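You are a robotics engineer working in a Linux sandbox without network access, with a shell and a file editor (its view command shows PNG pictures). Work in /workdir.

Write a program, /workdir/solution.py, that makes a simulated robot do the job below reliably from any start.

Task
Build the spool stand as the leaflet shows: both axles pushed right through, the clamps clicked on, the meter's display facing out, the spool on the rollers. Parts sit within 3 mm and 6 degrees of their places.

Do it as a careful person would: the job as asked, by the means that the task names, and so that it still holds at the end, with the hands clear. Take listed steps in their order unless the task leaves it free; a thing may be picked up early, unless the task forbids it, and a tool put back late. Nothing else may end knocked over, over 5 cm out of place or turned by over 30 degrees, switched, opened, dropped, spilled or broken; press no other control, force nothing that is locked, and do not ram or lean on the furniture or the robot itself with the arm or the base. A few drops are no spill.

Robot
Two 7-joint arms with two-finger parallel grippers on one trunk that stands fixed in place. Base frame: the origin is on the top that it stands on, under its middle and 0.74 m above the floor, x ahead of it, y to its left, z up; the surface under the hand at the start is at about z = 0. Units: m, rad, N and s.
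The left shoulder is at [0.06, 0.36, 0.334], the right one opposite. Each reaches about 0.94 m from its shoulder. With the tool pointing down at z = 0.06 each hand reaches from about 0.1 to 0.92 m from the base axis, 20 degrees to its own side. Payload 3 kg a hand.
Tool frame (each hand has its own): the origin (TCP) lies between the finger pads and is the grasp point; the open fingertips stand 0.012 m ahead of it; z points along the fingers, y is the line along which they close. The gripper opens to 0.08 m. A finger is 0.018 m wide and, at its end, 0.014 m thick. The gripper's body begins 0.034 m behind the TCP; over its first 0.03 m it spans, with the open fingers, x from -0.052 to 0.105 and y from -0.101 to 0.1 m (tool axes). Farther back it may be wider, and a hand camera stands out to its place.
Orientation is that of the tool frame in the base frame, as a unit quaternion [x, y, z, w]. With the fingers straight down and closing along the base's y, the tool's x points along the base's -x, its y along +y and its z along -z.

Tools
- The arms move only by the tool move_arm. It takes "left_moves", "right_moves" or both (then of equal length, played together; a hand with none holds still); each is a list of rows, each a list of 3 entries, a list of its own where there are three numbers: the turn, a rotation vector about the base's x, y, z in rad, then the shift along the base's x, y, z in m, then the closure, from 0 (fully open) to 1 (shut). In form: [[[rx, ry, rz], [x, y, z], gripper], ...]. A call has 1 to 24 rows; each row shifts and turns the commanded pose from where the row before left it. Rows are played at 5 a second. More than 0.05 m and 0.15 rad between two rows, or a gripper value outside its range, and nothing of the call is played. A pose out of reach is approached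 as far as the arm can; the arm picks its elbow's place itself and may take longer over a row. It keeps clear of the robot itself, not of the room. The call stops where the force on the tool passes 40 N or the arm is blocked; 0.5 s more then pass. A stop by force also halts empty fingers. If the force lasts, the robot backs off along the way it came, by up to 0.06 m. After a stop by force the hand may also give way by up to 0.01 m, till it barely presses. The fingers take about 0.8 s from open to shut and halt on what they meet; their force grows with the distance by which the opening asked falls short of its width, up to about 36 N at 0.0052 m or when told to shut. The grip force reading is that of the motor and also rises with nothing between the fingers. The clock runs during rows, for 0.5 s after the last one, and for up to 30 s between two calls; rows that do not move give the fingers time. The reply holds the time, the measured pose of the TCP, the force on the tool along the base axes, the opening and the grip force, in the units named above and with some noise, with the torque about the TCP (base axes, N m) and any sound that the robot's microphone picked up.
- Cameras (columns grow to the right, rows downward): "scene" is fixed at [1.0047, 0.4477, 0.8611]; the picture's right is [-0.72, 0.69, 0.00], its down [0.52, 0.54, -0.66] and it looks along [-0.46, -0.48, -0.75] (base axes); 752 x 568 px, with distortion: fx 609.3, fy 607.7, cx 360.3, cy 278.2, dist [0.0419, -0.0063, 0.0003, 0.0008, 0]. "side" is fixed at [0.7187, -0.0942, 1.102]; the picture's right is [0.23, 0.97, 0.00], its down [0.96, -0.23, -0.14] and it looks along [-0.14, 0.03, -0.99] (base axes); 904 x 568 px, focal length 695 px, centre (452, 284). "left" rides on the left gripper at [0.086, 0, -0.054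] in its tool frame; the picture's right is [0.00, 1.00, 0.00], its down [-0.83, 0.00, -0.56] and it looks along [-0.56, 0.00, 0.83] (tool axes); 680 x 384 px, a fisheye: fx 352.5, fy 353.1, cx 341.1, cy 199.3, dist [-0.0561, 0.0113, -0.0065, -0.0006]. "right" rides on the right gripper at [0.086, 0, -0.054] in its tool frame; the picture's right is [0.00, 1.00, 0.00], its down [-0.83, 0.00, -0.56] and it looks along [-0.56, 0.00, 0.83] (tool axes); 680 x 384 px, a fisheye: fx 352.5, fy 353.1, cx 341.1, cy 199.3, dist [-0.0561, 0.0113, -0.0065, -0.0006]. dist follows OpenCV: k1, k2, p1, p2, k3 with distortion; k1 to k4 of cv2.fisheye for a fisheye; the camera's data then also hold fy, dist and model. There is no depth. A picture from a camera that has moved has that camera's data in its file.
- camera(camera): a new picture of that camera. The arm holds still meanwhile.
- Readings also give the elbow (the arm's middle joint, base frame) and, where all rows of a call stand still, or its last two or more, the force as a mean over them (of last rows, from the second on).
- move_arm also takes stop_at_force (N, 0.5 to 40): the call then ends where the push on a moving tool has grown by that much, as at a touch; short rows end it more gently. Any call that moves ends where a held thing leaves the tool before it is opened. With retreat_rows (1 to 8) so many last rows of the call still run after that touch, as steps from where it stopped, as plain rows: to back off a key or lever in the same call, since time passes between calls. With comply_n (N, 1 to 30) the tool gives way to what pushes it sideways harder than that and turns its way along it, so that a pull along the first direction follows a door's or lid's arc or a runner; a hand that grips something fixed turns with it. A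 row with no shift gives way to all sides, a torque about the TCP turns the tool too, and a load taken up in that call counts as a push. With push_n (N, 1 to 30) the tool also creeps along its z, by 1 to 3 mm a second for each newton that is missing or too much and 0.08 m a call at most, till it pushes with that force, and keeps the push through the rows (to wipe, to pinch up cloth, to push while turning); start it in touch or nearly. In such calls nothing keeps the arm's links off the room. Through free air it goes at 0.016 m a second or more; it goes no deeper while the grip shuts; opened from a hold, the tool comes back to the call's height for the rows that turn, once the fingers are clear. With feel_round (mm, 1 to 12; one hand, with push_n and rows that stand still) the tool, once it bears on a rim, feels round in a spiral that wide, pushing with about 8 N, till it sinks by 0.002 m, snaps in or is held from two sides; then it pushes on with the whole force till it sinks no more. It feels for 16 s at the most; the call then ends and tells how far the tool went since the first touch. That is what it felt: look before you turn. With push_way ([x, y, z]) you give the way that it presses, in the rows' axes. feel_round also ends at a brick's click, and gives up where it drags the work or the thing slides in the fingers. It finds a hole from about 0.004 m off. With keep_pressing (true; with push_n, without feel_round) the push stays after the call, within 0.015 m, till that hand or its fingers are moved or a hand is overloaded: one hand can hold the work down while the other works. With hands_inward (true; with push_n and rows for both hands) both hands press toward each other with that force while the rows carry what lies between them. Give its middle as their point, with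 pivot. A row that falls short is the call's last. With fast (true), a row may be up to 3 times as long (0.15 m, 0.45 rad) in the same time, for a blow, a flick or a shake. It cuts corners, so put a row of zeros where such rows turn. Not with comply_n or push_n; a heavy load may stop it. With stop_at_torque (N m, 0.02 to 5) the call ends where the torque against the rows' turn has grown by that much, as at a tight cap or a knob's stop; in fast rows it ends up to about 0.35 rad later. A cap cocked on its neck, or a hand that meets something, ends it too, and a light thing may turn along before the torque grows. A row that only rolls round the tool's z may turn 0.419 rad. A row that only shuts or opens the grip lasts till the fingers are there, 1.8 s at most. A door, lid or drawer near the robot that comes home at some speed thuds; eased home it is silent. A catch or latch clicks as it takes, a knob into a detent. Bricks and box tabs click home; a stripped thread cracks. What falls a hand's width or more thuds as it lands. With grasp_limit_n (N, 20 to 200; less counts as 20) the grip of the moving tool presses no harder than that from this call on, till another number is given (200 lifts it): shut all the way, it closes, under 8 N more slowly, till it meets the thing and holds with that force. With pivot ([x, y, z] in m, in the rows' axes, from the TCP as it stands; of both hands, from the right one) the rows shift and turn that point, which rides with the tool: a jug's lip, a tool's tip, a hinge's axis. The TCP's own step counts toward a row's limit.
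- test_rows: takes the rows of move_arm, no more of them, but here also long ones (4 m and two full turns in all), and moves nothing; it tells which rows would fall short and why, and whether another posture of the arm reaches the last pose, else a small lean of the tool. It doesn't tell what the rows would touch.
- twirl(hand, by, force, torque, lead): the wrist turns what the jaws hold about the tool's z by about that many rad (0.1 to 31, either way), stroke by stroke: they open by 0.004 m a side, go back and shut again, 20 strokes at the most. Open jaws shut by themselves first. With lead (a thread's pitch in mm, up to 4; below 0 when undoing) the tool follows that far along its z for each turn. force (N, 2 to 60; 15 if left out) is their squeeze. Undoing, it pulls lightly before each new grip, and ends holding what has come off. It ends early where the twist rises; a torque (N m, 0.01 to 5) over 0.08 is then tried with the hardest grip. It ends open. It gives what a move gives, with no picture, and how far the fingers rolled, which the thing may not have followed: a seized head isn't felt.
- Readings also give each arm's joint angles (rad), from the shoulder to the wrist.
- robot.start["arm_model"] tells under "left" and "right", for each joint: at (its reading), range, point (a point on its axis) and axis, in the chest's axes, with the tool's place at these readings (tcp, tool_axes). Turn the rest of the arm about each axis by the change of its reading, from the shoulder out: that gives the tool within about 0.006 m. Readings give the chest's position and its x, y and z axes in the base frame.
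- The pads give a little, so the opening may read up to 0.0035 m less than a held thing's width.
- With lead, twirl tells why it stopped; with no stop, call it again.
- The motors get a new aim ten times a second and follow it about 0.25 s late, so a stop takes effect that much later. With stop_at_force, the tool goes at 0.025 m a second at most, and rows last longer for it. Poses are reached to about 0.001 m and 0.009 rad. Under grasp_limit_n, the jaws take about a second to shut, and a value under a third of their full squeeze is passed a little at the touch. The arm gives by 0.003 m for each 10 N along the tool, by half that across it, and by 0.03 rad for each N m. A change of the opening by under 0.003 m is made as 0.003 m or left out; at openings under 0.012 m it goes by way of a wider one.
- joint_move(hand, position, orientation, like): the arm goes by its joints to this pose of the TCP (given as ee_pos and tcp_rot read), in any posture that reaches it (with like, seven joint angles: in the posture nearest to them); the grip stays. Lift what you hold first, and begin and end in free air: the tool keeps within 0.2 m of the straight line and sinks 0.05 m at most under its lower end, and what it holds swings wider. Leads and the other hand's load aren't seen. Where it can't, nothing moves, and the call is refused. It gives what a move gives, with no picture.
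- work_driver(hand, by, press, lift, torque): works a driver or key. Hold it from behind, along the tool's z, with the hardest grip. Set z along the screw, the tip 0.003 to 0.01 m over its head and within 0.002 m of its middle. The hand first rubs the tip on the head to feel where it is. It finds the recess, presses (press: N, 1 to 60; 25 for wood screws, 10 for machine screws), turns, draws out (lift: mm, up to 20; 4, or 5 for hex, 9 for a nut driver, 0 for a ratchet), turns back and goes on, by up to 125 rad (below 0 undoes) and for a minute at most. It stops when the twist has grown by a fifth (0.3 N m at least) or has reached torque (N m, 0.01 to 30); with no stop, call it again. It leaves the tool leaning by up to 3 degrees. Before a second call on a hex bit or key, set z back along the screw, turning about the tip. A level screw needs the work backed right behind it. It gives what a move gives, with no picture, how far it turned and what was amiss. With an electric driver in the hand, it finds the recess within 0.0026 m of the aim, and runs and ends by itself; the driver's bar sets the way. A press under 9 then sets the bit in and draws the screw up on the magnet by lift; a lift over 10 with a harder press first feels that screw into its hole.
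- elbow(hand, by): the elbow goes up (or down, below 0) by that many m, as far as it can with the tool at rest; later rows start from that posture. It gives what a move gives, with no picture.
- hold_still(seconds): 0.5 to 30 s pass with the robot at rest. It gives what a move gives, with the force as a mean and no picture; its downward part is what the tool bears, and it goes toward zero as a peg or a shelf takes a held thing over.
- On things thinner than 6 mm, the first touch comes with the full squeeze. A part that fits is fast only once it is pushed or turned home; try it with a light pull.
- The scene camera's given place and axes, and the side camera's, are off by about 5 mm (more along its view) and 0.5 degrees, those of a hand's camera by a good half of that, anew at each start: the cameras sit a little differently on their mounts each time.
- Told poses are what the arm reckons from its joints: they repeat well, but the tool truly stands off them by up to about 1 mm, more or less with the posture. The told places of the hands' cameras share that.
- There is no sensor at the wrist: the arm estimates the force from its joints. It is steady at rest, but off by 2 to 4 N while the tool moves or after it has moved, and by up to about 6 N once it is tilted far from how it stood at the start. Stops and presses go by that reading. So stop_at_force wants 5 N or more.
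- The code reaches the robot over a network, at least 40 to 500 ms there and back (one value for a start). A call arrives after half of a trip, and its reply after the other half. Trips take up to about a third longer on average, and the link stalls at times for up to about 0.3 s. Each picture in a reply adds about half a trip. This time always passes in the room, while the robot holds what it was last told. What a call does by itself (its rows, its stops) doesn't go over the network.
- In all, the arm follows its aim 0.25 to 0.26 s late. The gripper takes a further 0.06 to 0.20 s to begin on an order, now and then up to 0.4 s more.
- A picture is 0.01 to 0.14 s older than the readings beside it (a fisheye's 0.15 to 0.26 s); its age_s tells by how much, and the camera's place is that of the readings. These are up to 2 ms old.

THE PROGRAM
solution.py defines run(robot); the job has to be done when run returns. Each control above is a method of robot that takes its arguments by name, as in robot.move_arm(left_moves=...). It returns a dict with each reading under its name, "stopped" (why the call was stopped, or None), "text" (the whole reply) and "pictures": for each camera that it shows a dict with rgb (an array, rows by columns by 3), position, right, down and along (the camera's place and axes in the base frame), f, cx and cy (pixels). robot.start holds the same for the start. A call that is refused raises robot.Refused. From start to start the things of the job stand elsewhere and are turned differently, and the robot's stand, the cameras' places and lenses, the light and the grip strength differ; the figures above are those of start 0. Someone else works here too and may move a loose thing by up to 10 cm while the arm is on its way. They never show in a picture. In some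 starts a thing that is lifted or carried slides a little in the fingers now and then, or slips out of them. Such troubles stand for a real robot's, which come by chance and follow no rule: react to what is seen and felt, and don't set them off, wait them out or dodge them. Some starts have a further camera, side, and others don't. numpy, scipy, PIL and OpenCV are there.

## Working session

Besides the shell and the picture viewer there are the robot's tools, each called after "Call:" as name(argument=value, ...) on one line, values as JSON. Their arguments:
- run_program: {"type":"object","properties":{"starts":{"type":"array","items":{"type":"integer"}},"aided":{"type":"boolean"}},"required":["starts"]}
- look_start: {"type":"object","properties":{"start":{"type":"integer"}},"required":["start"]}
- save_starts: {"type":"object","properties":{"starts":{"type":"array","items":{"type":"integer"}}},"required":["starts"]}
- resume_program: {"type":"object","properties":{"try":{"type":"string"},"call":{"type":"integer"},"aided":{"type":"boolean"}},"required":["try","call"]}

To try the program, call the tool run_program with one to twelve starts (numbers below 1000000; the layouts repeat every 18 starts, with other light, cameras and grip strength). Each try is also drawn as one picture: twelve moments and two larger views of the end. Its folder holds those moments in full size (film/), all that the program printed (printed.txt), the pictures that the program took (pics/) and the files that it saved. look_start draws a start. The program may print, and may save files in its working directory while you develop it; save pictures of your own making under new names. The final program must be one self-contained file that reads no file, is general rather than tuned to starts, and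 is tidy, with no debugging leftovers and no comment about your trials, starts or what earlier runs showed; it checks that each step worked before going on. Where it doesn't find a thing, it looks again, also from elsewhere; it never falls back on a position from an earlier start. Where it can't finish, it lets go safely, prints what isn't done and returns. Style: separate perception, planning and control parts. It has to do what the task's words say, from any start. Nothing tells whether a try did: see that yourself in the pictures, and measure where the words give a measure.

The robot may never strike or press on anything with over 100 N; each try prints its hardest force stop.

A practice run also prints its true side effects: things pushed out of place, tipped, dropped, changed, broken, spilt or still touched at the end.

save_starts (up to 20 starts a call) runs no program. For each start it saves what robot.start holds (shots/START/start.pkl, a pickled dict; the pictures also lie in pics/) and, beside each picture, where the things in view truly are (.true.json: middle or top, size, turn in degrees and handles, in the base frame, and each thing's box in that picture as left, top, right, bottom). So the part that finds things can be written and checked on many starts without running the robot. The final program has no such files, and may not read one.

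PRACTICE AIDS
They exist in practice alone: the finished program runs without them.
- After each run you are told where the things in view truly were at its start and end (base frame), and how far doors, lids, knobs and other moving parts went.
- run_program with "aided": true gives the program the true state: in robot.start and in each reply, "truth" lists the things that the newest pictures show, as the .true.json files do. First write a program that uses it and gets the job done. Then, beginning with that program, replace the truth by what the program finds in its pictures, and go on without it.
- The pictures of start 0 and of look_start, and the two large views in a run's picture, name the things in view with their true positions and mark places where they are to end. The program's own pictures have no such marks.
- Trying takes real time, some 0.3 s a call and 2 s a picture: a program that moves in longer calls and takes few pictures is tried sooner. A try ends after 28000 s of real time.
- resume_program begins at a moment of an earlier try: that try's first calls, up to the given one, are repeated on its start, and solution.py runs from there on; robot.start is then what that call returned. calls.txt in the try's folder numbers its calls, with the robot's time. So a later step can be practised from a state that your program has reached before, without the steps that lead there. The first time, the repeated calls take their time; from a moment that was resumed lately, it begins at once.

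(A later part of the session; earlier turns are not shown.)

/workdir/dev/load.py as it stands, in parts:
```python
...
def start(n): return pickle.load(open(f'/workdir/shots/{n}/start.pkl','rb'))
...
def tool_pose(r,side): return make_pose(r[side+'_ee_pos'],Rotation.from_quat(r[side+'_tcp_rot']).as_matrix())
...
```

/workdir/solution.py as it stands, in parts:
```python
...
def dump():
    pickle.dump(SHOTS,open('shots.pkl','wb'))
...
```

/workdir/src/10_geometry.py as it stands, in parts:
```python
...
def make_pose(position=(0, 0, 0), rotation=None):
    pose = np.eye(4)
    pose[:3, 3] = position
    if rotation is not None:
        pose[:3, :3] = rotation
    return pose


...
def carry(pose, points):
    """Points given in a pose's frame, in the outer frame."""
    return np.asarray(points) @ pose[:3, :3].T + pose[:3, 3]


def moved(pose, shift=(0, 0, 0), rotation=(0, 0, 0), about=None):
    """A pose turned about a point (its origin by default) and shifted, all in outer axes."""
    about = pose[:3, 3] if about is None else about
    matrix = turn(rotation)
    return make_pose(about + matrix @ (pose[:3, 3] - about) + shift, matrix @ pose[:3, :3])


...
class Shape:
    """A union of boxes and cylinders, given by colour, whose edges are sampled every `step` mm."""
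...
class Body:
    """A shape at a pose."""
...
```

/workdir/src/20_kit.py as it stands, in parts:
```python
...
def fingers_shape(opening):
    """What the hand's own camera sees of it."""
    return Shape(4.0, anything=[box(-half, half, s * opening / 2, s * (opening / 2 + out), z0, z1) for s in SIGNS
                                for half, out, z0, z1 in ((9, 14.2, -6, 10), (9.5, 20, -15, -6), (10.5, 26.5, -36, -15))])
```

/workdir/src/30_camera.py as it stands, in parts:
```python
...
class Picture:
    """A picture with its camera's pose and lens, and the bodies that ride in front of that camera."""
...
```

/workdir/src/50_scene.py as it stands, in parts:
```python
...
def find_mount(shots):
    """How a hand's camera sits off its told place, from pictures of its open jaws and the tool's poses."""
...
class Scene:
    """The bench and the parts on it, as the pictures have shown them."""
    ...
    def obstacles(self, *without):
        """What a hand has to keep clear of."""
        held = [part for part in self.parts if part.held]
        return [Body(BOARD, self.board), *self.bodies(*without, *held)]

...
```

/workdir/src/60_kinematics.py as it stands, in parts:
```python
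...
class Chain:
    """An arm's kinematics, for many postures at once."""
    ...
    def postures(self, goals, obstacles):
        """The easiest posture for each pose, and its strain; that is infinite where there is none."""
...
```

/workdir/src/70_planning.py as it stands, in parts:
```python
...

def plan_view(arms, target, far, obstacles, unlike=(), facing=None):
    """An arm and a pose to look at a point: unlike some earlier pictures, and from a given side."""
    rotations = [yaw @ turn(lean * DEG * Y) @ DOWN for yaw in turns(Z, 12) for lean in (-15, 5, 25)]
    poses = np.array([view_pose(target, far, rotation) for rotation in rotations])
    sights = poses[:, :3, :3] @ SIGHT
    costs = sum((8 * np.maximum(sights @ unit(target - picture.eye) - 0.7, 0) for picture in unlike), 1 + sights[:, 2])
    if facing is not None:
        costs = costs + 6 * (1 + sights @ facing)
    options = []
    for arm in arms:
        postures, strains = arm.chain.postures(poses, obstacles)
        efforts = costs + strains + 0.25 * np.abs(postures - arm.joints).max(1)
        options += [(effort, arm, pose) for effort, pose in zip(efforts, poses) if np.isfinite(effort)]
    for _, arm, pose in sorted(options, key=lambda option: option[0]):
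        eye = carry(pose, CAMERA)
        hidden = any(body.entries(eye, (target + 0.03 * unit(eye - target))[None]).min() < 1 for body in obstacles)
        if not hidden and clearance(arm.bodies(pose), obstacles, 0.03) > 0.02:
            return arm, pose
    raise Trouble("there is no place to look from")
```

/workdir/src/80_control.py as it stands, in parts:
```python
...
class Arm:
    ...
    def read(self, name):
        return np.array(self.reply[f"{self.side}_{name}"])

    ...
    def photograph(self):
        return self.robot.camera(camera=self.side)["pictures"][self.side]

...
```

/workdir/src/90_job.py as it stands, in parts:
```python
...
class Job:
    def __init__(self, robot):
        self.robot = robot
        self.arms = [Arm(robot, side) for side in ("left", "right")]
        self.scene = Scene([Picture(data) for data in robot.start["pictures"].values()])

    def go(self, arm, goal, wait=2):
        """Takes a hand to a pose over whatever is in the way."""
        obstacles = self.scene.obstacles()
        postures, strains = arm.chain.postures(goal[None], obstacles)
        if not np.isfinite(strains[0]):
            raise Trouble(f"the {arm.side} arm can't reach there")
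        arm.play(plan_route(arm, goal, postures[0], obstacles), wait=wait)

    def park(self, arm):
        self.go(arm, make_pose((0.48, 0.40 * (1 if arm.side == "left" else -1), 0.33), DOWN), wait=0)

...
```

```bash
cd /workdir && cat > dev/hooks.py <<'E'


# ---- development hooks (not part of the final program)
import pickle as _pk, traceback as _tb, time as _tm
_LOG = []; _NOTES = []
def _pack(r):
    r = dict(r)
    r["pictures"] = {k: dict(v, rgb=cv2.imencode(".png", np.asarray(v["rgb"]), [cv2.IMWRITE_PNG_COMPRESSION, 1])[1]) for k, v in (r.get("pictures") or {}).items()}
    return r
class _Rec:
    def __init__(s, robot):
        s._r = robot; s.start = robot.start; s.Refused = robot.Refused; _LOG.append(("start", {}, _pack(robot.start)))
    def __getattr__(s, n):
        def f(**k):
            r = getattr(s._r, n)(**k); _LOG.append((n, k, _pack(r))); return r
        return f
_run = run
def run(robot):
    t = _tm.process_time()
    try: _run(_Rec(robot))
    except Exception: print(_tb.format_exc()[-900:])
    finally:
        _pk.dump((_LOG, _NOTES), open("log.pkl", "wb"))
        print("calls", len(_LOG) - 1, "pics", sum(c[0] == "camera" for c in _LOG), "cpu %.0f" % (_tm.process_time() - t))
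E
cat > dev/build.sh <<'E'
#!/bin/bash
# build.sh [final]  : concatenates src/*.py (+ dev hooks unless 'final') into solution.py
cd /workdir; cat src/*.py > solution.py
[ "$1" = final ] || cat dev/hooks.py ${1:+dev/$1} >> solution.py
python -m py_compile solution.py && wc -l solution.py
E
chmod +x dev/build.sh
cat >> dev/load.py <<'E'
def unpack(r):
    r=dict(r); r['pictures']={k:dict(v,rgb=cv2.imdecode(v['rgb'],-1)) for k,v in r['pictures'].items()}; return r
def runlog(name):
    d=glob.glob(f'/workdir/runs/{name}*')[0]; return pickle.load(open(d+'/log.pkl','rb'))
class Replay:
    """plays a recorded run back, call by call"""
    class Refused(Exception): pass
    def __init__(s,name): s.log,s.notes=runlog(name); s.start=unpack(s.log[0][2]); s.i=0
    def __getattr__(s,n):
        def f(**k):
            s.i+=1
            if s.i>=len(s.log): raise EOFError('end of log')
            if s.log[s.i][0]!=n: raise EOFError(f'call {s.i}: {n} vs {s.log[s.i][0]}')
            return unpack(s.log[s.i][2])
        return f
E
python - <<'E'
p='src/90_job.py'; s=open(p).read()
a=s.index("    def park(")
s=s[:a]+'''    def take_turn(self, arm):
        """Clears the other hand away to its own side."""
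        for other in self.arms:
            if other is not arm and other is self.busy:
                self.park(other)
        self.busy = arm

    def park(self, arm):
        self.go(arm, make_pose((0.48, 0.40 if arm.side == "left" else -0.40, 0.33), DOWN), wait=0)

    def survey(self):
        """Looks the bench over from above with both hands, and finds out how their cameras sit."""
        self.scene.leaflet = [Body(UNSEEN, self.scene.board)]
        shots = {arm: [(self.robot.start["pictures"][arm.side], arm.pose)] for arm in self.arms}
        for x, y in SURVEY:
            own, other = self.arms[::1 if y > 0 else -1]
            target = carry(self.scene.board, (x, y, 0))
            try:
                arm, pose = plan_view([own], target, 0.41, self.scene.obstacles())
            except Trouble:
                arm, pose = plan_view([other], target, 0.41, self.scene.obstacles())
            self.take_turn(arm)
            self.go(arm, pose)
            shots[arm].append((arm.photograph(), arm.pose))
        pictures = []
        for arm in self.arms:
            arm.mount = find_mount(shots[arm])
            pictures += [Picture(data, arm.mount, [Body(fingers_shape(WIDEST), tool)]) for data, tool in shots[arm][1:]]
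        self.scene.leaflet = []
        return pictures


SURVEY = [(-0.09, 0.05), (0.08, 0.17), (-0.09, 0.29), (0.08, 0.41), (0.08, -0.41), (-0.09, -0.29), (0.08, -0.17),
          (-0.09, -0.05)]
UNSEEN = Shape(50.0, anything=[box(-400, 400, -600, 600, 0, 255)])


def run(robot):
    job = Job(robot)
    job.survey()
    robot.camera(camera="scene")
'''
s=s.replace('''        self.scene = Scene(''','''        self.busy = self.arms[0]
        self.scene = Scene(''')
open(p,'w').write(s)
E
cat > /tmp/b.py <<'E'
import sys; sys.path.insert(0,'dev')
from load import *
class Fake:
    def __init__(s,n):
        s.start=start(n); s.r=dict(s.start); chest=make_pose(s.start['chest position'])
        s.c={k:Chain(s.start['arm_model'][k],chest) for k in ('left','right')}
    def camera(s,camera): return s.start
    def move_arm(s,**k):
        side='left' if 'left_moves' in k else 'right'; p=tool_pose(s.r,side)
        for r in k[side+'_moves']: p=moved(p,r[1],r[0])
        q,st=s.c[side].postures(p[None],[])
        s.r=dict(s.r); s.r[side+'_ee_pos']=p[:3,3]; s.r[side+'_tcp_rot']=Rotation.from_matrix(p[:3,:3]).as_quat(); s.r[side+'_joint angles']=q[0]
        print(side,len(k[side+'_moves']),p[:3,3],Rotation.from_matrix(p[:3,:3]@DOWN).as_euler('ZYX',degrees=True).round(),q[0])
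        return s.r
for n in (0,16):
    t=time.time(); run(Fake(n)); print(time.time()-t)
E
python /tmp/b.py
```

```text
Traceback (most recent call last):
  File "/workdir/src/90_job.py", line 40, in survey
    arm, pose = plan_view([own], target, 0.41, self.scene.obstacles())
                ~~~~~~~~~^^^^^^^^^^^^^^^^^^^^^^^^^^^^^^^^^^^^^^^^^^^^^
  File "/workdir/src/70_planning.py", line 70, in plan_view
    raise Trouble("there is no place to look from")
load.Trouble: there is no place to look from

During handling of the above exception, another exception occurred:

Traceback (most recent call last):
  File "/tmp/b.py", line 16, in <module>
    t=time.time(); run(Fake(n)); print(time.time()-t)
                   ~~~^^^^^^^^^
  File "/workdir/src/90_job.py", line 61, in run
    job.survey()
    ~~~~~~~~~~^^
  File "/workdir/src/90_job.py", line 42, in survey
    arm, pose = plan_view([other], target, 0.41, self.scene.obstacles())
                ~~~~~~~~~^^^^^^^^^^^^^^^^^^^^^^^^^^^^^^^^^^^^^^^^^^^^^^^
  File "/workdir/src/70_planning.py", line 70, in plan_view
    raise Trouble("there is no place to look from")
load.Trouble: there is no place to look from
```

```bash
cd /workdir && python - <<'E'
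p='src/90_job.py'; s=open(p).read()
s=s.replace("        self.scene.leaflet = [Body(UNSEEN, self.scene.board)]\n","").replace("        self.scene.leaflet = []\n","")
s=s.replace("UNSEEN = Shape(50.0, anything=[box(-400, 400, -600, 600, 0, 255)])\n","")
s=s.replace("0.41, self.scene.obstacles())","0.39, self.scene.obstacles(), lowest=0.285)")
open(p,'w').write(s)
p='src/70_planning.py'; s=open(p).read()
s=s.replace("unlike=(), facing=None):","unlike=(), facing=None, lowest=0.0):")
s=s.replace("if np.isfinite(effort)]","if np.isfinite(effort) and pose[2, 3] > lowest]")
s=s.replace("1 + sights[:, 2])","3 * (1 + sights[:, 2]))")
open(p,'w').write(s)
E
python /tmp/b.py
```

```text
left 6 [0.43 0.03 0.3 ] [-0. 25. -0.] [0.63 0.08 0.   2.01 0.25 1.42 0.54]
left 11 [0.6  0.15 0.3 ] [-0. 25. -0.] [0.32 0.38 0.   1.59 0.13 1.6  0.29]
left 11 [0.42 0.25 0.3 ] [-30.  25.   0.] [ 0.33 -0.21  0.    2.34 -0.08  1.45 -0.16]
left 11 [0.59 0.37 0.3 ] [-30.  25.   0.] [ 0.05  0.21  0.    1.83 -0.19  1.5  -0.42]
left 6 [0.48 0.4  0.33] [-0.  0.  0.] [-0.1  -0.38  0.    2.47 -0.    1.05 -0.1 ]
right 14 [ 0.58 -0.39  0.3 ] [60. 25. -0.] [ 0.06  0.09  0.    2.02 -0.37  1.31 -0.84]
right 11 [ 0.41 -0.27  0.3 ] [60. 25. -0.] [ 0.38 -0.33  0.    2.46 -0.27  1.36 -0.56]
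right 10 [ 0.56 -0.15  0.3 ] [90. 25. -0.] [ 0.53  0.14  0.    1.96 -0.39  1.3  -0.89]
right 11 [ 0.39 -0.03  0.3 ] [90. 25. -0.] [ 0.9  -0.01  0.    2.12 -0.27  1.39 -0.57]
1.636491060256958
left 18 [ 0.35 -0.07  0.3 ] [-30.  25.   0.] [0.92 0.19 0.   1.85 0.16 1.5  0.35]
left 11 [0.38 0.13 0.3 ] [-30.  25.   0.] [ 0.6  -0.15  0.    2.27  0.03  1.46  0.07]
left 11 [0.18 0.09 0.3 ] [-30.  25.   0.] [ 1.02 -0.53  0.    2.63  0.2   1.44  0.42]
left 18 [0.48 0.4  0.33] [ 0. -0.  0.] [-0.1  -0.38  0.    2.47 -0.    1.05 -0.1 ]
right 24 [0.3  0.13 0.31] [116.   4.  -1.] [ 1.13  0.02  0.    2.1  -0.07  1.05 -0.86]
right 9 [0.23 0.29 0.3 ] [150.   5.   0.] [ 1.33  0.42  0.    1.57 -0.09  1.18 -1.25]
right 24 [ 0.65 -0.13  0.3 ] [125.  22.  -1.] [ 0.45  0.24  0.    1.86 -0.44  1.   -1.49]
right 7 [ 0.74 -0.22  0.3 ] [120.  25.   0.] [ 0.3   0.42  0.    1.61 -0.49  1.06 -1.57]
right 10 [ 0.55 -0.25  0.3 ] [90. 25.  0.] [ 0.35 -0.01  0.    2.15 -0.44  1.19 -1.01]
right 11 [ 0.57 -0.05  0.3 ] [120.  25.  -0.] [ 0.66  0.2   0.    1.9  -0.48  1.15 -1.21]
right 10 [ 0.38 -0.08  0.3 ] [90. 25. -0.] [ 0.83 -0.14  0.    2.28 -0.3   1.35 -0.62]
1.6115517616271973
```

```bash
cd /workdir && python - <<'E'
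p='src/70_planning.py'; s=open(p).read()
s=s.replace("for lean in (-15, 5, 25)]","for lean in (-15, 5, 25, 45)]")
s=s.replace("efforts = costs + strains + 0.25 * np.abs(postures - arm.joints).max(1)","efforts = costs + strains + 0.15 * np.abs(postures - arm.joints).sum(1) + 0.1 * (1 + poses[:, 0, 0])")
open(p,'w').write(s)
p='src/90_job.py'; s=open(p).read()
s=s.replace("0.39, self","0.41, self").replace("lowest=0.285","lowest=0.28")
open(p,'w').write(s)
E
python /tmp/b.py && dev/build.sh
```

```text
left 6 [0.43 0.03 0.32] [-0. 25. -0.] [0.63 0.06 0.   1.99 0.25 1.46 0.55]
left 11 [0.59 0.17 0.32] [30. 25.  0.] [0.23 0.25 0.   1.74 0.3  1.49 0.68]
left 10 [0.43 0.27 0.32] [-0. 25.  0.] [ 0.19 -0.23  0.    2.31  0.08  1.5   0.17]
left 11 [0.6  0.39 0.32] [-0. 25.  0.] [-0.05  0.25  0.    1.71 -0.02  1.62 -0.05]
left 7 [0.48 0.4  0.33] [-0.  0.  0.] [-0.1  -0.38  0.    2.47 -0.    1.05 -0.1 ]
right 4 [ 0.49 -0.43  0.32] [-0.  5. -0.] [-0.15 -0.28  0.    2.39 -0.01  1.11 -0.14]
right 8 [ 0.43 -0.31  0.32] [-0. 25. -0.] [ 0.11 -0.24  0.    2.31  0.05  1.51  0.1 ]
right 11 [ 0.6  -0.19  0.32] [-0. 25. -0.] [0.27 0.34 0.   1.59 0.11 1.64 0.25]
right 11 [ 0.42 -0.05  0.32] [30. 25.  0.] [0.68 0.07 0.   1.95 0.07 1.55 0.14]
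1.5187690258026123
left 18 [ 0.35 -0.07  0.32] [-30.  25.   0.] [0.92 0.18 0.   1.82 0.16 1.55 0.36]
left 11 [0.38 0.13 0.32] [-30.  25.   0.] [ 0.6  -0.17  0.    2.24  0.03  1.51  0.07]
left 8 [0.27 0.04 0.29] [-30.  45.   0.] [0.85 0.03 0.   2.15 0.23 1.72 0.27]
left 11 [0.31 0.25 0.29] [-30.  45.   0.] [ 0.47 -0.26  0.    2.47 -0.04  1.72 -0.05]
left 10 [0.48 0.4  0.33] [-0.  0.  0.] [-0.1  -0.38  0.    2.47 -0.    1.05 -0.1 ]
right 12 [ 0.69 -0.26  0.32] [0. 5. 0.] [0.16 0.33 0.   1.65 0.01 1.26 0.15]
right 6 [ 0.6  -0.29  0.32] [-0. 25. -0.] [0.11 0.26 0.   1.7  0.05 1.61 0.1 ]
right 11 [ 0.63 -0.09  0.32] [-0. 25. -0.] [0.39 0.56 0.   1.25 0.16 1.74 0.38]
right 7 [ 0.53 -0.12  0.29] [ 0. 45. -0.] [0.35 0.46 0.   1.54 0.26 1.89 0.34]
1.5128612518310547
1114 solution.py
```

Call:
run_program(starts=[0,1,2,3,6,8,9,10,11,12,14,16], aided=true)

```text
start 0: the program ran to its end; ended at 32 s after 18 calls; force stops 0; side effects: none; picture: runs/015_start0/film.png
truly, at the start (base frame, m): side cheek middle [0.55, -0.405, 0.027], turned 90.0 degrees; side cheek middle [0.55, -0.343, 0.027], turned 90.0 degrees; red bearing middle [0.589, -0.265, 0.019], turned 0.0 degrees; red bearing middle [0.589, -0.205, 0.019], turned 0.0 degrees; red bearing middle [0.519, -0.265, 0.019], turned 0.0 degrees; red bearing middle [0.519, -0.205, 0.019], turned 0.0 degrees; flanged roller middle [0.429, -0.235, 0.026], turned 0.0 degrees; knobbed axle middle [0.594, 0.222, 0.021], turned 0.0 degrees; flanged roller middle [0.359, -0.235, 0.026], turned 0.0 degrees; knobbed axle middle [0.534, 0.222, 0.021], turned 0.0 degrees; desiccant cartridge middle [0.57, -0.135, 0.022], turned 90.0 degrees; humidity meter middle [0.553, 0.408, 0.024], turned 125.0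 degrees; filament guide middle [0.42, -0.135, 0.048], turned 90.0 degrees; sample spool middle [0.41, 0.32, 0.08], turned -142.0 degrees; bearing clamp middle [0.395, -0.405, 0.022], turned 90.0 degrees; bearing clamp middle [0.395, -0.343, 0.022], turned 90.0 degrees
truly, at the end (base frame, m): side cheek middle [0.55, -0.405, 0.027], turned 90.0 degrees; side cheek middle [0.55, -0.343, 0.027], turned 90.0 degrees; red bearing middle [0.589, -0.265, 0.019], turned 0.0 degrees; red bearing middle [0.589, -0.205, 0.019], turned 0.0 degrees; red bearing middle [0.519, -0.265, 0.019], turned 0.0 degrees; red bearing middle [0.519, -0.205, 0.019], turned 0.0 degrees; flanged roller middle [0.429, -0.235, 0.026], turned 0.0 degrees; knobbed axle middle [0.594, 0.222, 0.021], turned 0.0 degrees; flanged roller middle [0.359, -0.235, 0.026], turned 0.0 degrees; knobbed axle middle [0.534, 0.222, 0.021], turned 0.0 degrees; desiccant cartridge middle [0.57, -0.135, 0.022], turned 90.0 degrees; humidity meter middle [0.553, 0.408, 0.024], turned 125.0 degrees; filament guide middle [0.42, -0.135, 0.048], turned 90.0 degrees; sample spool middle [0.41, 0.32, 0.08], turned -142.0 degrees; bearing clamp middle [0.395, -0.405, 0.022], turned 90.0 degrees; bearing clamp middle [0.395, -0.343, 0.022], turned 90.0 degrees
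calls 18 pics 9 cpu 2

start 1: the program ran to its end; ended at 27 s after 18 calls; force stops 0; side effects: none; picture: runs/015_start1/film.png
truly, at the start (base frame, m): side cheek middle [0.55, -0.405, 0.027], turned 90.0 degrees; side cheek middle [0.55, -0.343, 0.027], turned 90.0 degrees; red bearing middle [0.589, -0.265, 0.019], turned 0.0 degrees; red bearing middle [0.589, -0.205, 0.019], turned 0.0 degrees; red bearing middle [0.519, -0.265, 0.019], turned 0.0 degrees; red bearing middle [0.519, -0.205, 0.019], turned 0.0 degrees; flanged roller middle [0.429, -0.235, 0.026], turned 0.0 degrees; knobbed axle middle [0.594, 0.222, 0.021], turned 0.0 degrees; flanged roller middle [0.359, -0.235, 0.026], turned 0.0 degrees; knobbed axle middle [0.534, 0.222, 0.021], turned 0.0 degrees; desiccant cartridge middle [0.57, -0.135, 0.022], turned 90.0 degrees; humidity meter middle [0.638, 0.439, 0.022], turned 65.0 degrees; filament guide middle [0.42, -0.135, 0.048], turned 90.0 degrees; sample spool middle [0.41, 0.32, 0.08], turned -137.0 degrees; bearing clamp middle [0.395, -0.405, 0.022], turned 90.0 degrees; bearing clamp middle [0.395, -0.343, 0.022], turned 90.0 degrees
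truly, at the end (base frame, m): side cheek middle [0.55, -0.405, 0.027], turned 90.0 degrees; side cheek middle [0.55, -0.343, 0.027], turned 90.0 degrees; red bearing middle [0.589, -0.265, 0.019], turned 0.0 degrees; red bearing middle [0.589, -0.205, 0.019], turned 0.0 degrees; red bearing middle [0.519, -0.265, 0.019], turned 0.0 degrees; red bearing middle [0.519, -0.205, 0.019], turned 0.0 degrees; flanged roller middle [0.429, -0.235, 0.026], turned 0.0 degrees; knobbed axle middle [0.594, 0.222, 0.021], turned 0.0 degrees; flanged roller middle [0.359, -0.235, 0.026], turned 0.0 degrees; knobbed axle middle [0.534, 0.222, 0.021], turned 0.0 degrees; desiccant cartridge middle [0.57, -0.135, 0.022], turned 90.0 degrees; humidity meter middle [0.638, 0.439, 0.022], turned 65.0 degrees; filament guide middle [0.42, -0.135, 0.048], turned 90.0 degrees; sample spool middle [0.41, 0.32, 0.08], turned -137.0 degrees; bearing clamp middle [0.395, -0.405, 0.022], turned 90.0 degrees; bearing clamp middle [0.395, -0.343, 0.022], turned 90.0 degrees
calls 18 pics 9 cpu 2

start 2: the program ran to its end; ended at 29 s after 18 calls; force stops 0; side effects: none; picture: runs/015_start2/film.png
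truly, at the start (base frame, m): side cheek middle [0.55, -0.405, 0.027], turned 90.0 degrees; side cheek middle [0.55, -0.343, 0.027], turned 90.0 degrees; red bearing middle [0.589, -0.265, 0.019], turned 0.0 degrees; red bearing middle [0.589, -0.205, 0.019], turned 0.0 degrees; red bearing middle [0.519, -0.265, 0.019], turned 0.0 degrees; red bearing middle [0.519, -0.205, 0.019], turned 0.0 degrees; flanged roller middle [0.429, -0.235, 0.026], turned 0.0 degrees; knobbed axle middle [0.594, 0.222, 0.021], turned 0.0 degrees; flanged roller middle [0.359, -0.235, 0.026], turned 0.0 degrees; knobbed axle middle [0.534, 0.222, 0.021], turned 0.0 degrees; desiccant cartridge middle [0.57, -0.135, 0.022], turned 90.0 degrees; humidity meter middle [0.602, 0.447, 0.021], turned -90.0 degrees; filament guide middle [0.42, -0.135, 0.048], turned 90.0 degrees; sample spool middle [0.41, 0.32, 0.08], turned -144.0 degrees; bearing clamp middle [0.395, -0.405, 0.022], turned 90.0 degrees; bearing clamp middle [0.395, -0.343, 0.022], turned 90.0 degrees
truly, at the end (base frame, m): side cheek middle [0.55, -0.405, 0.027], turned 90.0 degrees; side cheek middle [0.55, -0.343, 0.027], turned 90.0 degrees; red bearing middle [0.589, -0.265, 0.019], turned 0.0 degrees; red bearing middle [0.589, -0.205, 0.019], turned 0.0 degrees; red bearing middle [0.519, -0.265, 0.019], turned 0.0 degrees; red bearing middle [0.519, -0.205, 0.019], turned 0.0 degrees; flanged roller middle [0.429, -0.235, 0.026], turned 0.0 degrees; knobbed axle middle [0.594, 0.222, 0.021], turned 0.0 degrees; flanged roller middle [0.359, -0.235, 0.026], turned 0.0 degrees; knobbed axle middle [0.534, 0.222, 0.021], turned 0.0 degrees; desiccant cartridge middle [0.57, -0.135, 0.022], turned 90.0 degrees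; humidity meter middle [0.602, 0.447, 0.021], turned -90.0 degrees; filament guide middle [0.42, -0.135, 0.048], turned 90.0 degrees; sample spool middle [0.41, 0.32, 0.08], turned -144.0 degrees; bearing clamp middle [0.395, -0.405, 0.022], turned 90.0 degrees; bearing clamp middle [0.395, -0.343, 0.022], turned 90.0 degrees
calls 18 pics 9 cpu 2

start 3: the program ran to its end; ended at 27 s after 18 calls; force stops 0; side effects: none; picture: runs/015_start3/film.png
truly, at the start (base frame, m): side cheek middle [0.55, -0.405, 0.027], turned 90.0 degrees; side cheek middle [0.55, -0.343, 0.027], turned 90.0 degrees; red bearing middle [0.589, -0.265, 0.019], turned 0.0 degrees; red bearing middle [0.589, -0.205, 0.019], turned 0.0 degrees; red bearing middle [0.519, -0.265, 0.019], turned 0.0 degrees; red bearing middle [0.519, -0.205, 0.019], turned 0.0 degrees; flanged roller middle [0.429, -0.235, 0.026], turned 0.0 degrees; knobbed axle middle [0.594, 0.222, 0.021], turned 0.0 degrees; flanged roller middle [0.359, -0.235, 0.026], turned 0.0 degrees; knobbed axle middle [0.534, 0.222, 0.021], turned 0.0 degrees; desiccant cartridge middle [0.57, -0.135, 0.022], turned 90.0 degrees; humidity meter middle [0.612, 0.458, 0.007], turned -136.0 degrees; filament guide middle [0.42, -0.135, 0.048], turned 90.0 degrees; sample spool middle [0.41, 0.32, 0.08], turned -134.0 degrees; bearing clamp middle [0.395, -0.405, 0.022], turned 90.0 degrees; bearing clamp middle [0.395, -0.343, 0.022], turned 90.0 degrees
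truly, at the end (base frame, m): side cheek middle [0.55, -0.405, 0.027], turned 90.0 degrees; side cheek middle [0.55, -0.343, 0.027], turned 90.0 degrees; red bearing middle [0.589, -0.265, 0.019], turned 0.0 degrees; red bearing middle [0.589, -0.205, 0.019], turned 0.0 degrees; red bearing middle [0.519, -0.265, 0.019], turned 0.0 degrees; red bearing middle [0.519, -0.205, 0.019], turned 0.0 degrees; flanged roller middle [0.429, -0.235, 0.026], turned 0.0 degrees; knobbed axle middle [0.594, 0.222, 0.021], turned 0.0 degrees; flanged roller middle [0.359, -0.235, 0.026], turned 0.0 degrees; knobbed axle middle [0.534, 0.222, 0.021], turned 0.0 degrees; desiccant cartridge middle [0.57, -0.135, 0.022], turned 90.0 degrees; humidity meter middle [0.612, 0.458, 0.007], turned -136.0 degrees; filament guide middle [0.42, -0.135, 0.048], turned 90.0 degrees; sample spool middle [0.41, 0.32, 0.08], turned -134.0 degrees; bearing clamp middle [0.395, -0.405, 0.022], turned 90.0 degrees; bearing clamp middle [0.395, -0.343, 0.022], turned 90.0 degrees
calls 18 pics 9 cpu 2

start 6: the program ran to its end; ended at 26 s after 18 calls; force stops 0; side effects: none; picture: runs/015_start6/film.png
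truly, at the start (base frame, m): side cheek middle [0.624, -0.448, 0.027], turned 5.0 degrees; side cheek middle [0.55, -0.343, 0.027], turned 90.0 degrees; red bearing middle [0.589, -0.265, 0.019], turned 0.0 degrees; red bearing middle [0.589, -0.205, 0.019], turned 0.0 degrees; red bearing middle [0.519, -0.265, 0.019], turned 0.0 degrees; red bearing middle [0.519, -0.205, 0.019], turned 0.0 degrees; flanged roller middle [0.429, -0.235, 0.026], turned 0.0 degrees; knobbed axle middle [0.594, 0.222, 0.021], turned 0.0 degrees; flanged roller middle [0.359, -0.235, 0.026], turned 0.0 degrees; knobbed axle middle [0.534, 0.222, 0.021], turned 0.0 degrees; desiccant cartridge middle [0.57, -0.135, 0.022], turned 90.0 degrees; humidity meter middle [0.5, 0.46, 0.016], turned -58.0 degrees; filament guide middle [0.42, -0.135, 0.048], turned 90.0 degrees; sample spool middle [0.41, 0.32, 0.08], turned -3.0 degrees; bearing clamp middle [0.395, -0.405, 0.022], turned 90.0 degrees; bearing clamp middle [0.395, -0.343, 0.022], turned 90.0 degrees
truly, at the end (base frame, m): side cheek middle [0.624, -0.448, 0.027], turned 5.0 degrees; side cheek middle [0.55, -0.343, 0.027], turned 90.0 degrees; red bearing middle [0.589, -0.265, 0.019], turned 0.0 degrees; red bearing middle [0.589, -0.205, 0.019], turned 0.0 degrees; red bearing middle [0.519, -0.265, 0.019], turned 0.0 degrees; red bearing middle [0.519, -0.205, 0.019], turned 0.0 degrees; flanged roller middle [0.429, -0.235, 0.026], turned 0.0 degrees; knobbed axle middle [0.594, 0.222, 0.021], turned 0.0 degrees; flanged roller middle [0.359, -0.235, 0.026], turned 0.0 degrees; knobbed axle middle [0.534, 0.222, 0.021], turned 0.0 degrees; desiccant cartridge middle [0.57, -0.135, 0.022], turned 90.0 degrees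; humidity meter middle [0.5, 0.46, 0.016], turned -58.0 degrees; filament guide middle [0.42, -0.135, 0.048], turned 90.0 degrees; sample spool middle [0.41, 0.32, 0.08], turned -3.0 degrees; bearing clamp middle [0.395, -0.405, 0.022], turned 90.0 degrees; bearing clamp middle [0.395, -0.343, 0.022], turned 90.0 degrees
calls 18 pics 9 cpu 2

start 8: the program ran to its end; ended at 26 s after 18 calls; force stops 0; side effects: none; picture: runs/015_start8/film.png
truly, at the start (base frame, m): side cheek middle [0.55, -0.405, 0.027], turned 90.0 degrees; side cheek middle [0.55, -0.343, 0.027], turned 90.0 degrees; red bearing middle [0.589, -0.265, 0.019], turned 0.0 degrees; red bearing middle [0.589, -0.205, 0.019], turned 0.0 degrees; red bearing middle [0.519, -0.265, 0.019], turned 0.0 degrees; red bearing middle [0.519, -0.205, 0.019], turned 0.0 degrees; flanged roller middle [0.429, -0.235, 0.026], turned 0.0 degrees; knobbed axle middle [0.594, 0.222, 0.021], turned 0.0 degrees; flanged roller middle [0.359, -0.235, 0.026], turned 0.0 degrees; knobbed axle middle [0.534, 0.222, 0.021], turned 0.0 degrees; desiccant cartridge middle [0.57, -0.135, 0.022], turned 90.0 degrees; humidity meter middle [0.63, 0.393, 0.024], turned -139.0 degrees; filament guide middle [0.42, -0.135, 0.048], turned 90.0 degrees; sample spool middle [0.41, 0.32, 0.08], turned -139.0 degrees; bearing clamp middle [0.395, -0.405, 0.022], turned 90.0 degrees; bearing clamp middle [0.395, -0.343, 0.022], turned 90.0 degrees
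truly, at the end (base frame, m): side cheek middle [0.55, -0.405, 0.027], turned 90.0 degrees; side cheek middle [0.55, -0.343, 0.027], turned 90.0 degrees; red bearing middle [0.589, -0.265, 0.019], turned 0.0 degrees; red bearing middle [0.589, -0.205, 0.019], turned 0.0 degrees; red bearing middle [0.519, -0.265, 0.019], turned 0.0 degrees; red bearing middle [0.519, -0.205, 0.019], turned 0.0 degrees; flanged roller middle [0.429, -0.235, 0.026], turned 0.0 degrees; knobbed axle middle [0.594, 0.222, 0.021], turned 0.0 degrees; flanged roller middle [0.359, -0.235, 0.026], turned 0.0 degrees; knobbed axle middle [0.534, 0.222, 0.021], turned 0.0 degrees; desiccant cartridge middle [0.57, -0.135, 0.022], turned 90.0 degrees; humidity meter middle [0.63, 0.393, 0.024], turned -139.0 degrees; filament guide middle [0.42, -0.135, 0.048], turned 90.0 degrees; sample spool middle [0.41, 0.32, 0.08], turned -139.0 degrees; bearing clamp middle [0.395, -0.405, 0.022], turned 90.0 degrees; bearing clamp middle [0.395, -0.343, 0.022], turned 90.0 degrees
calls 18 pics 9 cpu 2

start 9: the program ran to its end; ended at 26 s after 18 calls; force stops 0; side effects: none; picture: runs/015_start9/film.png
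truly, at the start (base frame, m): side cheek middle [0.55, -0.405, 0.027], turned 90.0 degrees; side cheek middle [0.623, -0.258, 0.027], turned -3.0 degrees; red bearing middle [0.589, -0.265, 0.019], turned 0.0 degrees; red bearing middle [0.589, -0.205, 0.019], turned 0.0 degrees; red bearing middle [0.519, -0.265, 0.019], turned 0.0 degrees; red bearing middle [0.519, -0.205, 0.019], turned 0.0 degrees; flanged roller middle [0.429, -0.235, 0.026], turned 0.0 degrees; knobbed axle middle [0.594, 0.222, 0.021], turned 0.0 degrees; flanged roller middle [0.359, -0.235, 0.026], turned 0.0 degrees; knobbed axle middle [0.534, 0.222, 0.021], turned 0.0 degrees; desiccant cartridge middle [0.57, -0.135, 0.022], turned 90.0 degrees; humidity meter middle [0.602, 0.425, 0.024], turned 68.0 degrees; filament guide middle [0.42, -0.135, 0.048], turned 90.0 degrees; sample spool middle [0.41, 0.32, 0.08], turned -134.0 degrees; bearing clamp middle [0.395, -0.405, 0.022], turned 90.0 degrees; bearing clamp middle [0.395, -0.343, 0.022], turned 90.0 degrees
truly, at the end (base frame, m): side cheek middle [0.55, -0.405, 0.027], turned 90.0 degrees; side cheek middle [0.623, -0.258, 0.027], turned -3.0 degrees; red bearing middle [0.589, -0.265, 0.019], turned 0.0 degrees; red bearing middle [0.589, -0.205, 0.019], turned 0.0 degrees; red bearing middle [0.519, -0.265, 0.019], turned 0.0 degrees; red bearing middle [0.519, -0.205, 0.019], turned 0.0 degrees; flanged roller middle [0.429, -0.235, 0.026], turned 0.0 degrees; knobbed axle middle [0.594, 0.222, 0.021], turned 0.0 degrees; flanged roller middle [0.359, -0.235, 0.026], turned 0.0 degrees; knobbed axle middle [0.534, 0.222, 0.021], turned 0.0 degrees; desiccant cartridge middle [0.57, -0.135, 0.022], turned 90.0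 degrees; humidity meter middle [0.602, 0.425, 0.024], turned 68.0 degrees; filament guide middle [0.42, -0.135, 0.048], turned 90.0 degrees; sample spool middle [0.41, 0.32, 0.08], turned -134.0 degrees; bearing clamp middle [0.395, -0.405, 0.022], turned 90.0 degrees; bearing clamp middle [0.395, -0.343, 0.022], turned 90.0 degrees
calls 18 pics 9 cpu 2

start 10: the program ran to its end; ended at 25 s after 18 calls; force stops 0; side effects: none; picture: runs/015_start10/film.png
truly, at the start (base frame, m): side cheek middle [0.55, -0.405, 0.027], turned 90.0 degrees; side cheek middle [0.55, -0.343, 0.027], turned 90.0 degrees; red bearing middle [0.589, -0.265, 0.019], turned 0.0 degrees; red bearing middle [0.589, -0.205, 0.019], turned 0.0 degrees; red bearing middle [0.519, -0.265, 0.019], turned 0.0 degrees; red bearing middle [0.519, -0.205, 0.019], turned 0.0 degrees; flanged roller middle [0.429, -0.235, 0.026], turned 0.0 degrees; knobbed axle middle [0.594, 0.222, 0.021], turned 0.0 degrees; flanged roller middle [0.359, -0.235, 0.026], turned 0.0 degrees; knobbed axle middle [0.534, 0.222, 0.021], turned 0.0 degrees; desiccant cartridge middle [0.57, -0.135, 0.022], turned 90.0 degrees; humidity meter middle [0.564, 0.455, 0.007], turned 175.0 degrees; filament guide middle [0.42, -0.135, 0.048], turned 90.0 degrees; sample spool middle [0.41, 0.32, 0.08], turned -142.0 degrees; bearing clamp middle [0.395, -0.405, 0.022], turned 90.0 degrees; bearing clamp middle [0.395, -0.343, 0.022], turned 90.0 degrees
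truly, at the end (base frame, m): side cheek middle [0.55, -0.405, 0.027], turned 90.0 degrees; side cheek middle [0.55, -0.343, 0.027], turned 90.0 degrees; red bearing middle [0.589, -0.265, 0.019], turned 0.0 degrees; red bearing middle [0.589, -0.205, 0.019], turned 0.0 degrees; red bearing middle [0.519, -0.265, 0.019], turned 0.0 degrees; red bearing middle [0.519, -0.205, 0.019], turned 0.0 degrees; flanged roller middle [0.429, -0.235, 0.026], turned 0.0 degrees; knobbed axle middle [0.594, 0.222, 0.021], turned 0.0 degrees; flanged roller middle [0.359, -0.235, 0.026], turned 0.0 degrees; knobbed axle middle [0.534, 0.222, 0.021], turned 0.0 degrees; desiccant cartridge middle [0.57, -0.135, 0.022], turned 90.0 degrees; humidity meter middle [0.564, 0.455, 0.007], turned 175.0 degrees; filament guide middle [0.42, -0.135, 0.048], turned 90.0 degrees; sample spool middle [0.41, 0.32, 0.08], turned -142.0 degrees; bearing clamp middle [0.395, -0.405, 0.022], turned 90.0 degrees; bearing clamp middle [0.395, -0.343, 0.022], turned 90.0 degrees
calls 18 pics 9 cpu 2

start 11: the program ran to its end; ended at 30 s after 18 calls; force stops 0; side effects: none; picture: runs/015_start11/film.png
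truly, at the start (base frame, m): side cheek middle [0.55, -0.505, 0.027], turned 90.0 degrees; side cheek middle [0.55, -0.443, 0.027], turned 90.0 degrees; red bearing middle [0.589, -0.365, 0.019], turned 0.0 degrees; red bearing middle [0.589, -0.305, 0.019], turned 0.0 degrees; red bearing middle [0.519, -0.365, 0.019], turned 0.0 degrees; red bearing middle [0.519, -0.305, 0.019], turned 0.0 degrees; flanged roller middle [0.429, -0.335, 0.026], turned 0.0 degrees; knobbed axle middle [0.594, 0.122, 0.021], turned 0.0 degrees; flanged roller middle [0.359, -0.335, 0.026], turned 0.0 degrees; knobbed axle middle [0.534, 0.122, 0.021], turned 0.0 degrees; desiccant cartridge middle [0.57, -0.235, 0.022], turned 90.0 degrees; humidity meter middle [0.633, 0.249, 0.024], turned -145.0 degrees; filament guide middle [0.42, -0.235, 0.048], turned 90.0 degrees; sample spool middle [0.41, 0.22, 0.08], turned -140.0 degrees; bearing clamp middle [0.395, -0.505, 0.022], turned 90.0 degrees; bearing clamp middle [0.395, -0.443, 0.022], turned 90.0 degrees
truly, at the end (base frame, m): side cheek middle [0.55, -0.505, 0.027], turned 90.0 degrees; side cheek middle [0.55, -0.443, 0.027], turned 90.0 degrees; red bearing middle [0.589, -0.365, 0.019], turned 0.0 degrees; red bearing middle [0.589, -0.305, 0.019], turned 0.0 degrees; red bearing middle [0.519, -0.365, 0.019], turned 0.0 degrees; red bearing middle [0.519, -0.305, 0.019], turned 0.0 degrees; flanged roller middle [0.429, -0.335, 0.026], turned 0.0 degrees; knobbed axle middle [0.594, 0.122, 0.021], turned 0.0 degrees; flanged roller middle [0.359, -0.335, 0.026], turned 0.0 degrees; knobbed axle middle [0.534, 0.122, 0.021], turned 0.0 degrees; desiccant cartridge middle [0.57, -0.235, 0.022], turned 90.0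 degrees; humidity meter middle [0.633, 0.249, 0.024], turned -145.0 degrees; filament guide middle [0.42, -0.235, 0.048], turned 90.0 degrees; sample spool middle [0.41, 0.22, 0.08], turned -140.0 degrees; bearing clamp middle [0.395, -0.505, 0.022], turned 90.0 degrees; bearing clamp middle [0.395, -0.443, 0.022], turned 90.0 degrees
calls 18 pics 9 cpu 2

start 12: the program ran to its end; ended at 35 s after 18 calls; force stops 0; side effects: none; picture: runs/015_start12/film.png
truly, at the start (base frame, m): side cheek middle [0.55, -0.405, 0.027], turned 90.0 degrees; side cheek middle [0.55, -0.343, 0.027], turned 90.0 degrees; red bearing middle [0.589, -0.265, 0.019], turned 0.0 degrees; red bearing middle [0.589, -0.205, 0.019], turned 0.0 degrees; red bearing middle [0.519, -0.265, 0.019], turned 0.0 degrees; red bearing middle [0.519, -0.205, 0.019], turned 0.0 degrees; flanged roller middle [0.429, -0.235, 0.026], turned 0.0 degrees; knobbed axle middle [0.595, 0.221, 0.021], turned 0.0 degrees; flanged roller middle [0.359, -0.235, 0.026], turned 0.0 degrees; knobbed axle middle [0.535, 0.221, 0.021], turned 0.0 degrees; desiccant cartridge middle [0.57, -0.135, 0.022], turned 90.0 degrees; humidity meter middle [0.527, 0.487, 0.016], turned -168.0 degrees; filament guide middle [0.42, -0.135, 0.048], turned 90.0 degrees; sample spool middle [0.41, 0.32, 0.08], turned -149.0 degrees; bearing clamp middle [0.395, -0.405, 0.022], turned 90.0 degrees; bearing clamp middle [0.395, -0.343, 0.022], turned 90.0 degrees
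truly, at the end (base frame, m): side cheek middle [0.55, -0.405, 0.027], turned 90.0 degrees; side cheek middle [0.55, -0.343, 0.027], turned 90.0 degrees; red bearing middle [0.589, -0.265, 0.019], turned 0.0 degrees; red bearing middle [0.589, -0.205, 0.019], turned 0.0 degrees; red bearing middle [0.519, -0.265, 0.019], turned 0.0 degrees; red bearing middle [0.519, -0.205, 0.019], turned 0.0 degrees; flanged roller middle [0.429, -0.235, 0.026], turned 0.0 degrees; knobbed axle middle [0.595, 0.221, 0.021], turned 0.0 degrees; flanged roller middle [0.359, -0.235, 0.026], turned 0.0 degrees; knobbed axle middle [0.535, 0.221, 0.021], turned 0.0 degrees; desiccant cartridge middle [0.57, -0.135, 0.022], turned 90.0 degrees; humidity meter middle [0.527, 0.487, 0.016], turned -168.0 degrees; filament guide middle [0.42, -0.135, 0.048], turned 90.0 degrees; sample spool middle [0.41, 0.32, 0.08], turned -149.0 degrees; bearing clamp middle [0.395, -0.405, 0.022], turned 90.0 degrees; bearing clamp middle [0.395, -0.343, 0.022], turned 90.0 degrees
calls 18 pics 9 cpu 2

start 14: the program ran to its end; ended at 24 s after 18 calls; force stops 0; side effects: none; picture: runs/015_start14/film.png
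truly, at the start (base frame, m): side cheek middle [0.55, -0.405, 0.027], turned 90.0 degrees; side cheek middle [0.55, -0.343, 0.027], turned 90.0 degrees; red bearing middle [0.589, -0.265, 0.019], turned 0.0 degrees; red bearing middle [0.589, -0.205, 0.019], turned 0.0 degrees; red bearing middle [0.519, -0.265, 0.019], turned 0.0 degrees; red bearing middle [0.519, -0.205, 0.019], turned 0.0 degrees; flanged roller middle [0.429, -0.235, 0.026], turned 0.0 degrees; knobbed axle middle [0.594, 0.222, 0.021], turned 0.0 degrees; flanged roller middle [0.359, -0.235, 0.026], turned 0.0 degrees; knobbed axle middle [0.534, 0.222, 0.021], turned 0.0 degrees; desiccant cartridge middle [0.57, -0.135, 0.022], turned 90.0 degrees; humidity meter middle [0.568, 0.476, 0.016], turned 154.0 degrees; filament guide middle [0.42, -0.135, 0.048], turned 90.0 degrees; sample spool middle [0.41, 0.32, 0.08], turned -149.0 degrees; bearing clamp middle [0.395, -0.405, 0.022], turned 90.0 degrees; bearing clamp middle [0.395, -0.343, 0.022], turned 90.0 degrees
truly, at the end (base frame, m): side cheek middle [0.55, -0.405, 0.027], turned 90.0 degrees; side cheek middle [0.55, -0.343, 0.027], turned 90.0 degrees; red bearing middle [0.589, -0.265, 0.019], turned 0.0 degrees; red bearing middle [0.589, -0.205, 0.019], turned 0.0 degrees; red bearing middle [0.519, -0.265, 0.019], turned 0.0 degrees; red bearing middle [0.519, -0.205, 0.019], turned 0.0 degrees; flanged roller middle [0.429, -0.235, 0.026], turned 0.0 degrees; knobbed axle middle [0.594, 0.222, 0.021], turned 0.0 degrees; flanged roller middle [0.359, -0.235, 0.026], turned 0.0 degrees; knobbed axle middle [0.534, 0.222, 0.021], turned 0.0 degrees; desiccant cartridge middle [0.57, -0.135, 0.022], turned 90.0 degrees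; humidity meter middle [0.568, 0.476, 0.016], turned 154.0 degrees; filament guide middle [0.42, -0.135, 0.048], turned 90.0 degrees; sample spool middle [0.41, 0.32, 0.08], turned -149.0 degrees; bearing clamp middle [0.395, -0.405, 0.022], turned 90.0 degrees; bearing clamp middle [0.395, -0.343, 0.022], turned 90.0 degrees
calls 18 pics 9 cpu 2

start 16: the program ran to its end; ended at 32 s after 18 calls; force stops 0; side effects: none; picture: runs/015_start16/film.png
truly, at the start (base frame, m): side cheek middle [0.816, -0.215, 0.027], turned -145.0 degrees; side cheek middle [0.702, -0.207, 0.027], turned 135.0 degrees; red bearing middle [0.675, -0.124, 0.019], turned 45.0 degrees; red bearing middle [0.632, -0.082, 0.019], turned 45.0 degrees; red bearing middle [0.625, -0.174, 0.019], turned 45.0 degrees; red bearing middle [0.583, -0.131, 0.019], turned 45.0 degrees; flanged roller middle [0.54, -0.216, 0.026], turned 45.0 degrees; knobbed axle middle [0.334, 0.224, 0.021], turned 45.0 degrees; flanged roller middle [0.491, -0.266, 0.026], turned 45.0 degrees; knobbed axle middle [0.292, 0.181, 0.021], turned 45.0 degrees; desiccant cartridge middle [0.569, -0.046, 0.022], turned 135.0 degrees; humidity meter middle [0.298, 0.359, 0.007], turned 139.0 degrees; filament guide middle [0.463, -0.152, 0.048], turned 135.0 degrees; sample spool middle [0.134, 0.163, 0.08], turned -89.0 degrees; bearing clamp middle [0.637, -0.36, 0.022], turned 135.0 degrees; bearing clamp middle [0.593, -0.317, 0.022], turned 135.0 degrees
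truly, at the end (base frame, m): side cheek middle [0.816, -0.215, 0.027], turned -145.0 degrees; side cheek middle [0.702, -0.207, 0.027], turned 135.0 degrees; red bearing middle [0.675, -0.124, 0.019], turned 45.0 degrees; red bearing middle [0.632, -0.082, 0.019], turned 45.0 degrees; red bearing middle [0.625, -0.174, 0.019], turned 45.0 degrees; red bearing middle [0.583, -0.131, 0.019], turned 45.0 degrees; flanged roller middle [0.54, -0.216, 0.026], turned 45.0 degrees; knobbed axle middle [0.334, 0.224, 0.021], turned 45.0 degrees; flanged roller middle [0.491, -0.266, 0.026], turned 45.0 degrees; knobbed axle middle [0.292, 0.181, 0.021], turned 45.0 degrees; desiccant cartridge middle [0.569, -0.046, 0.022], turned 135.0 degrees; humidity meter middle [0.298, 0.359, 0.007], turned 139.0 degrees; filament guide middle [0.463, -0.152, 0.048], turned 135.0 degrees; sample spool middle [0.134, 0.163, 0.08], turned -89.0 degrees; bearing clamp middle [0.637, -0.36, 0.022], turned 135.0 degrees; bearing clamp middle [0.593, -0.317, 0.022], turned 135.0 degrees
calls 18 pics 9 cpu 2
```

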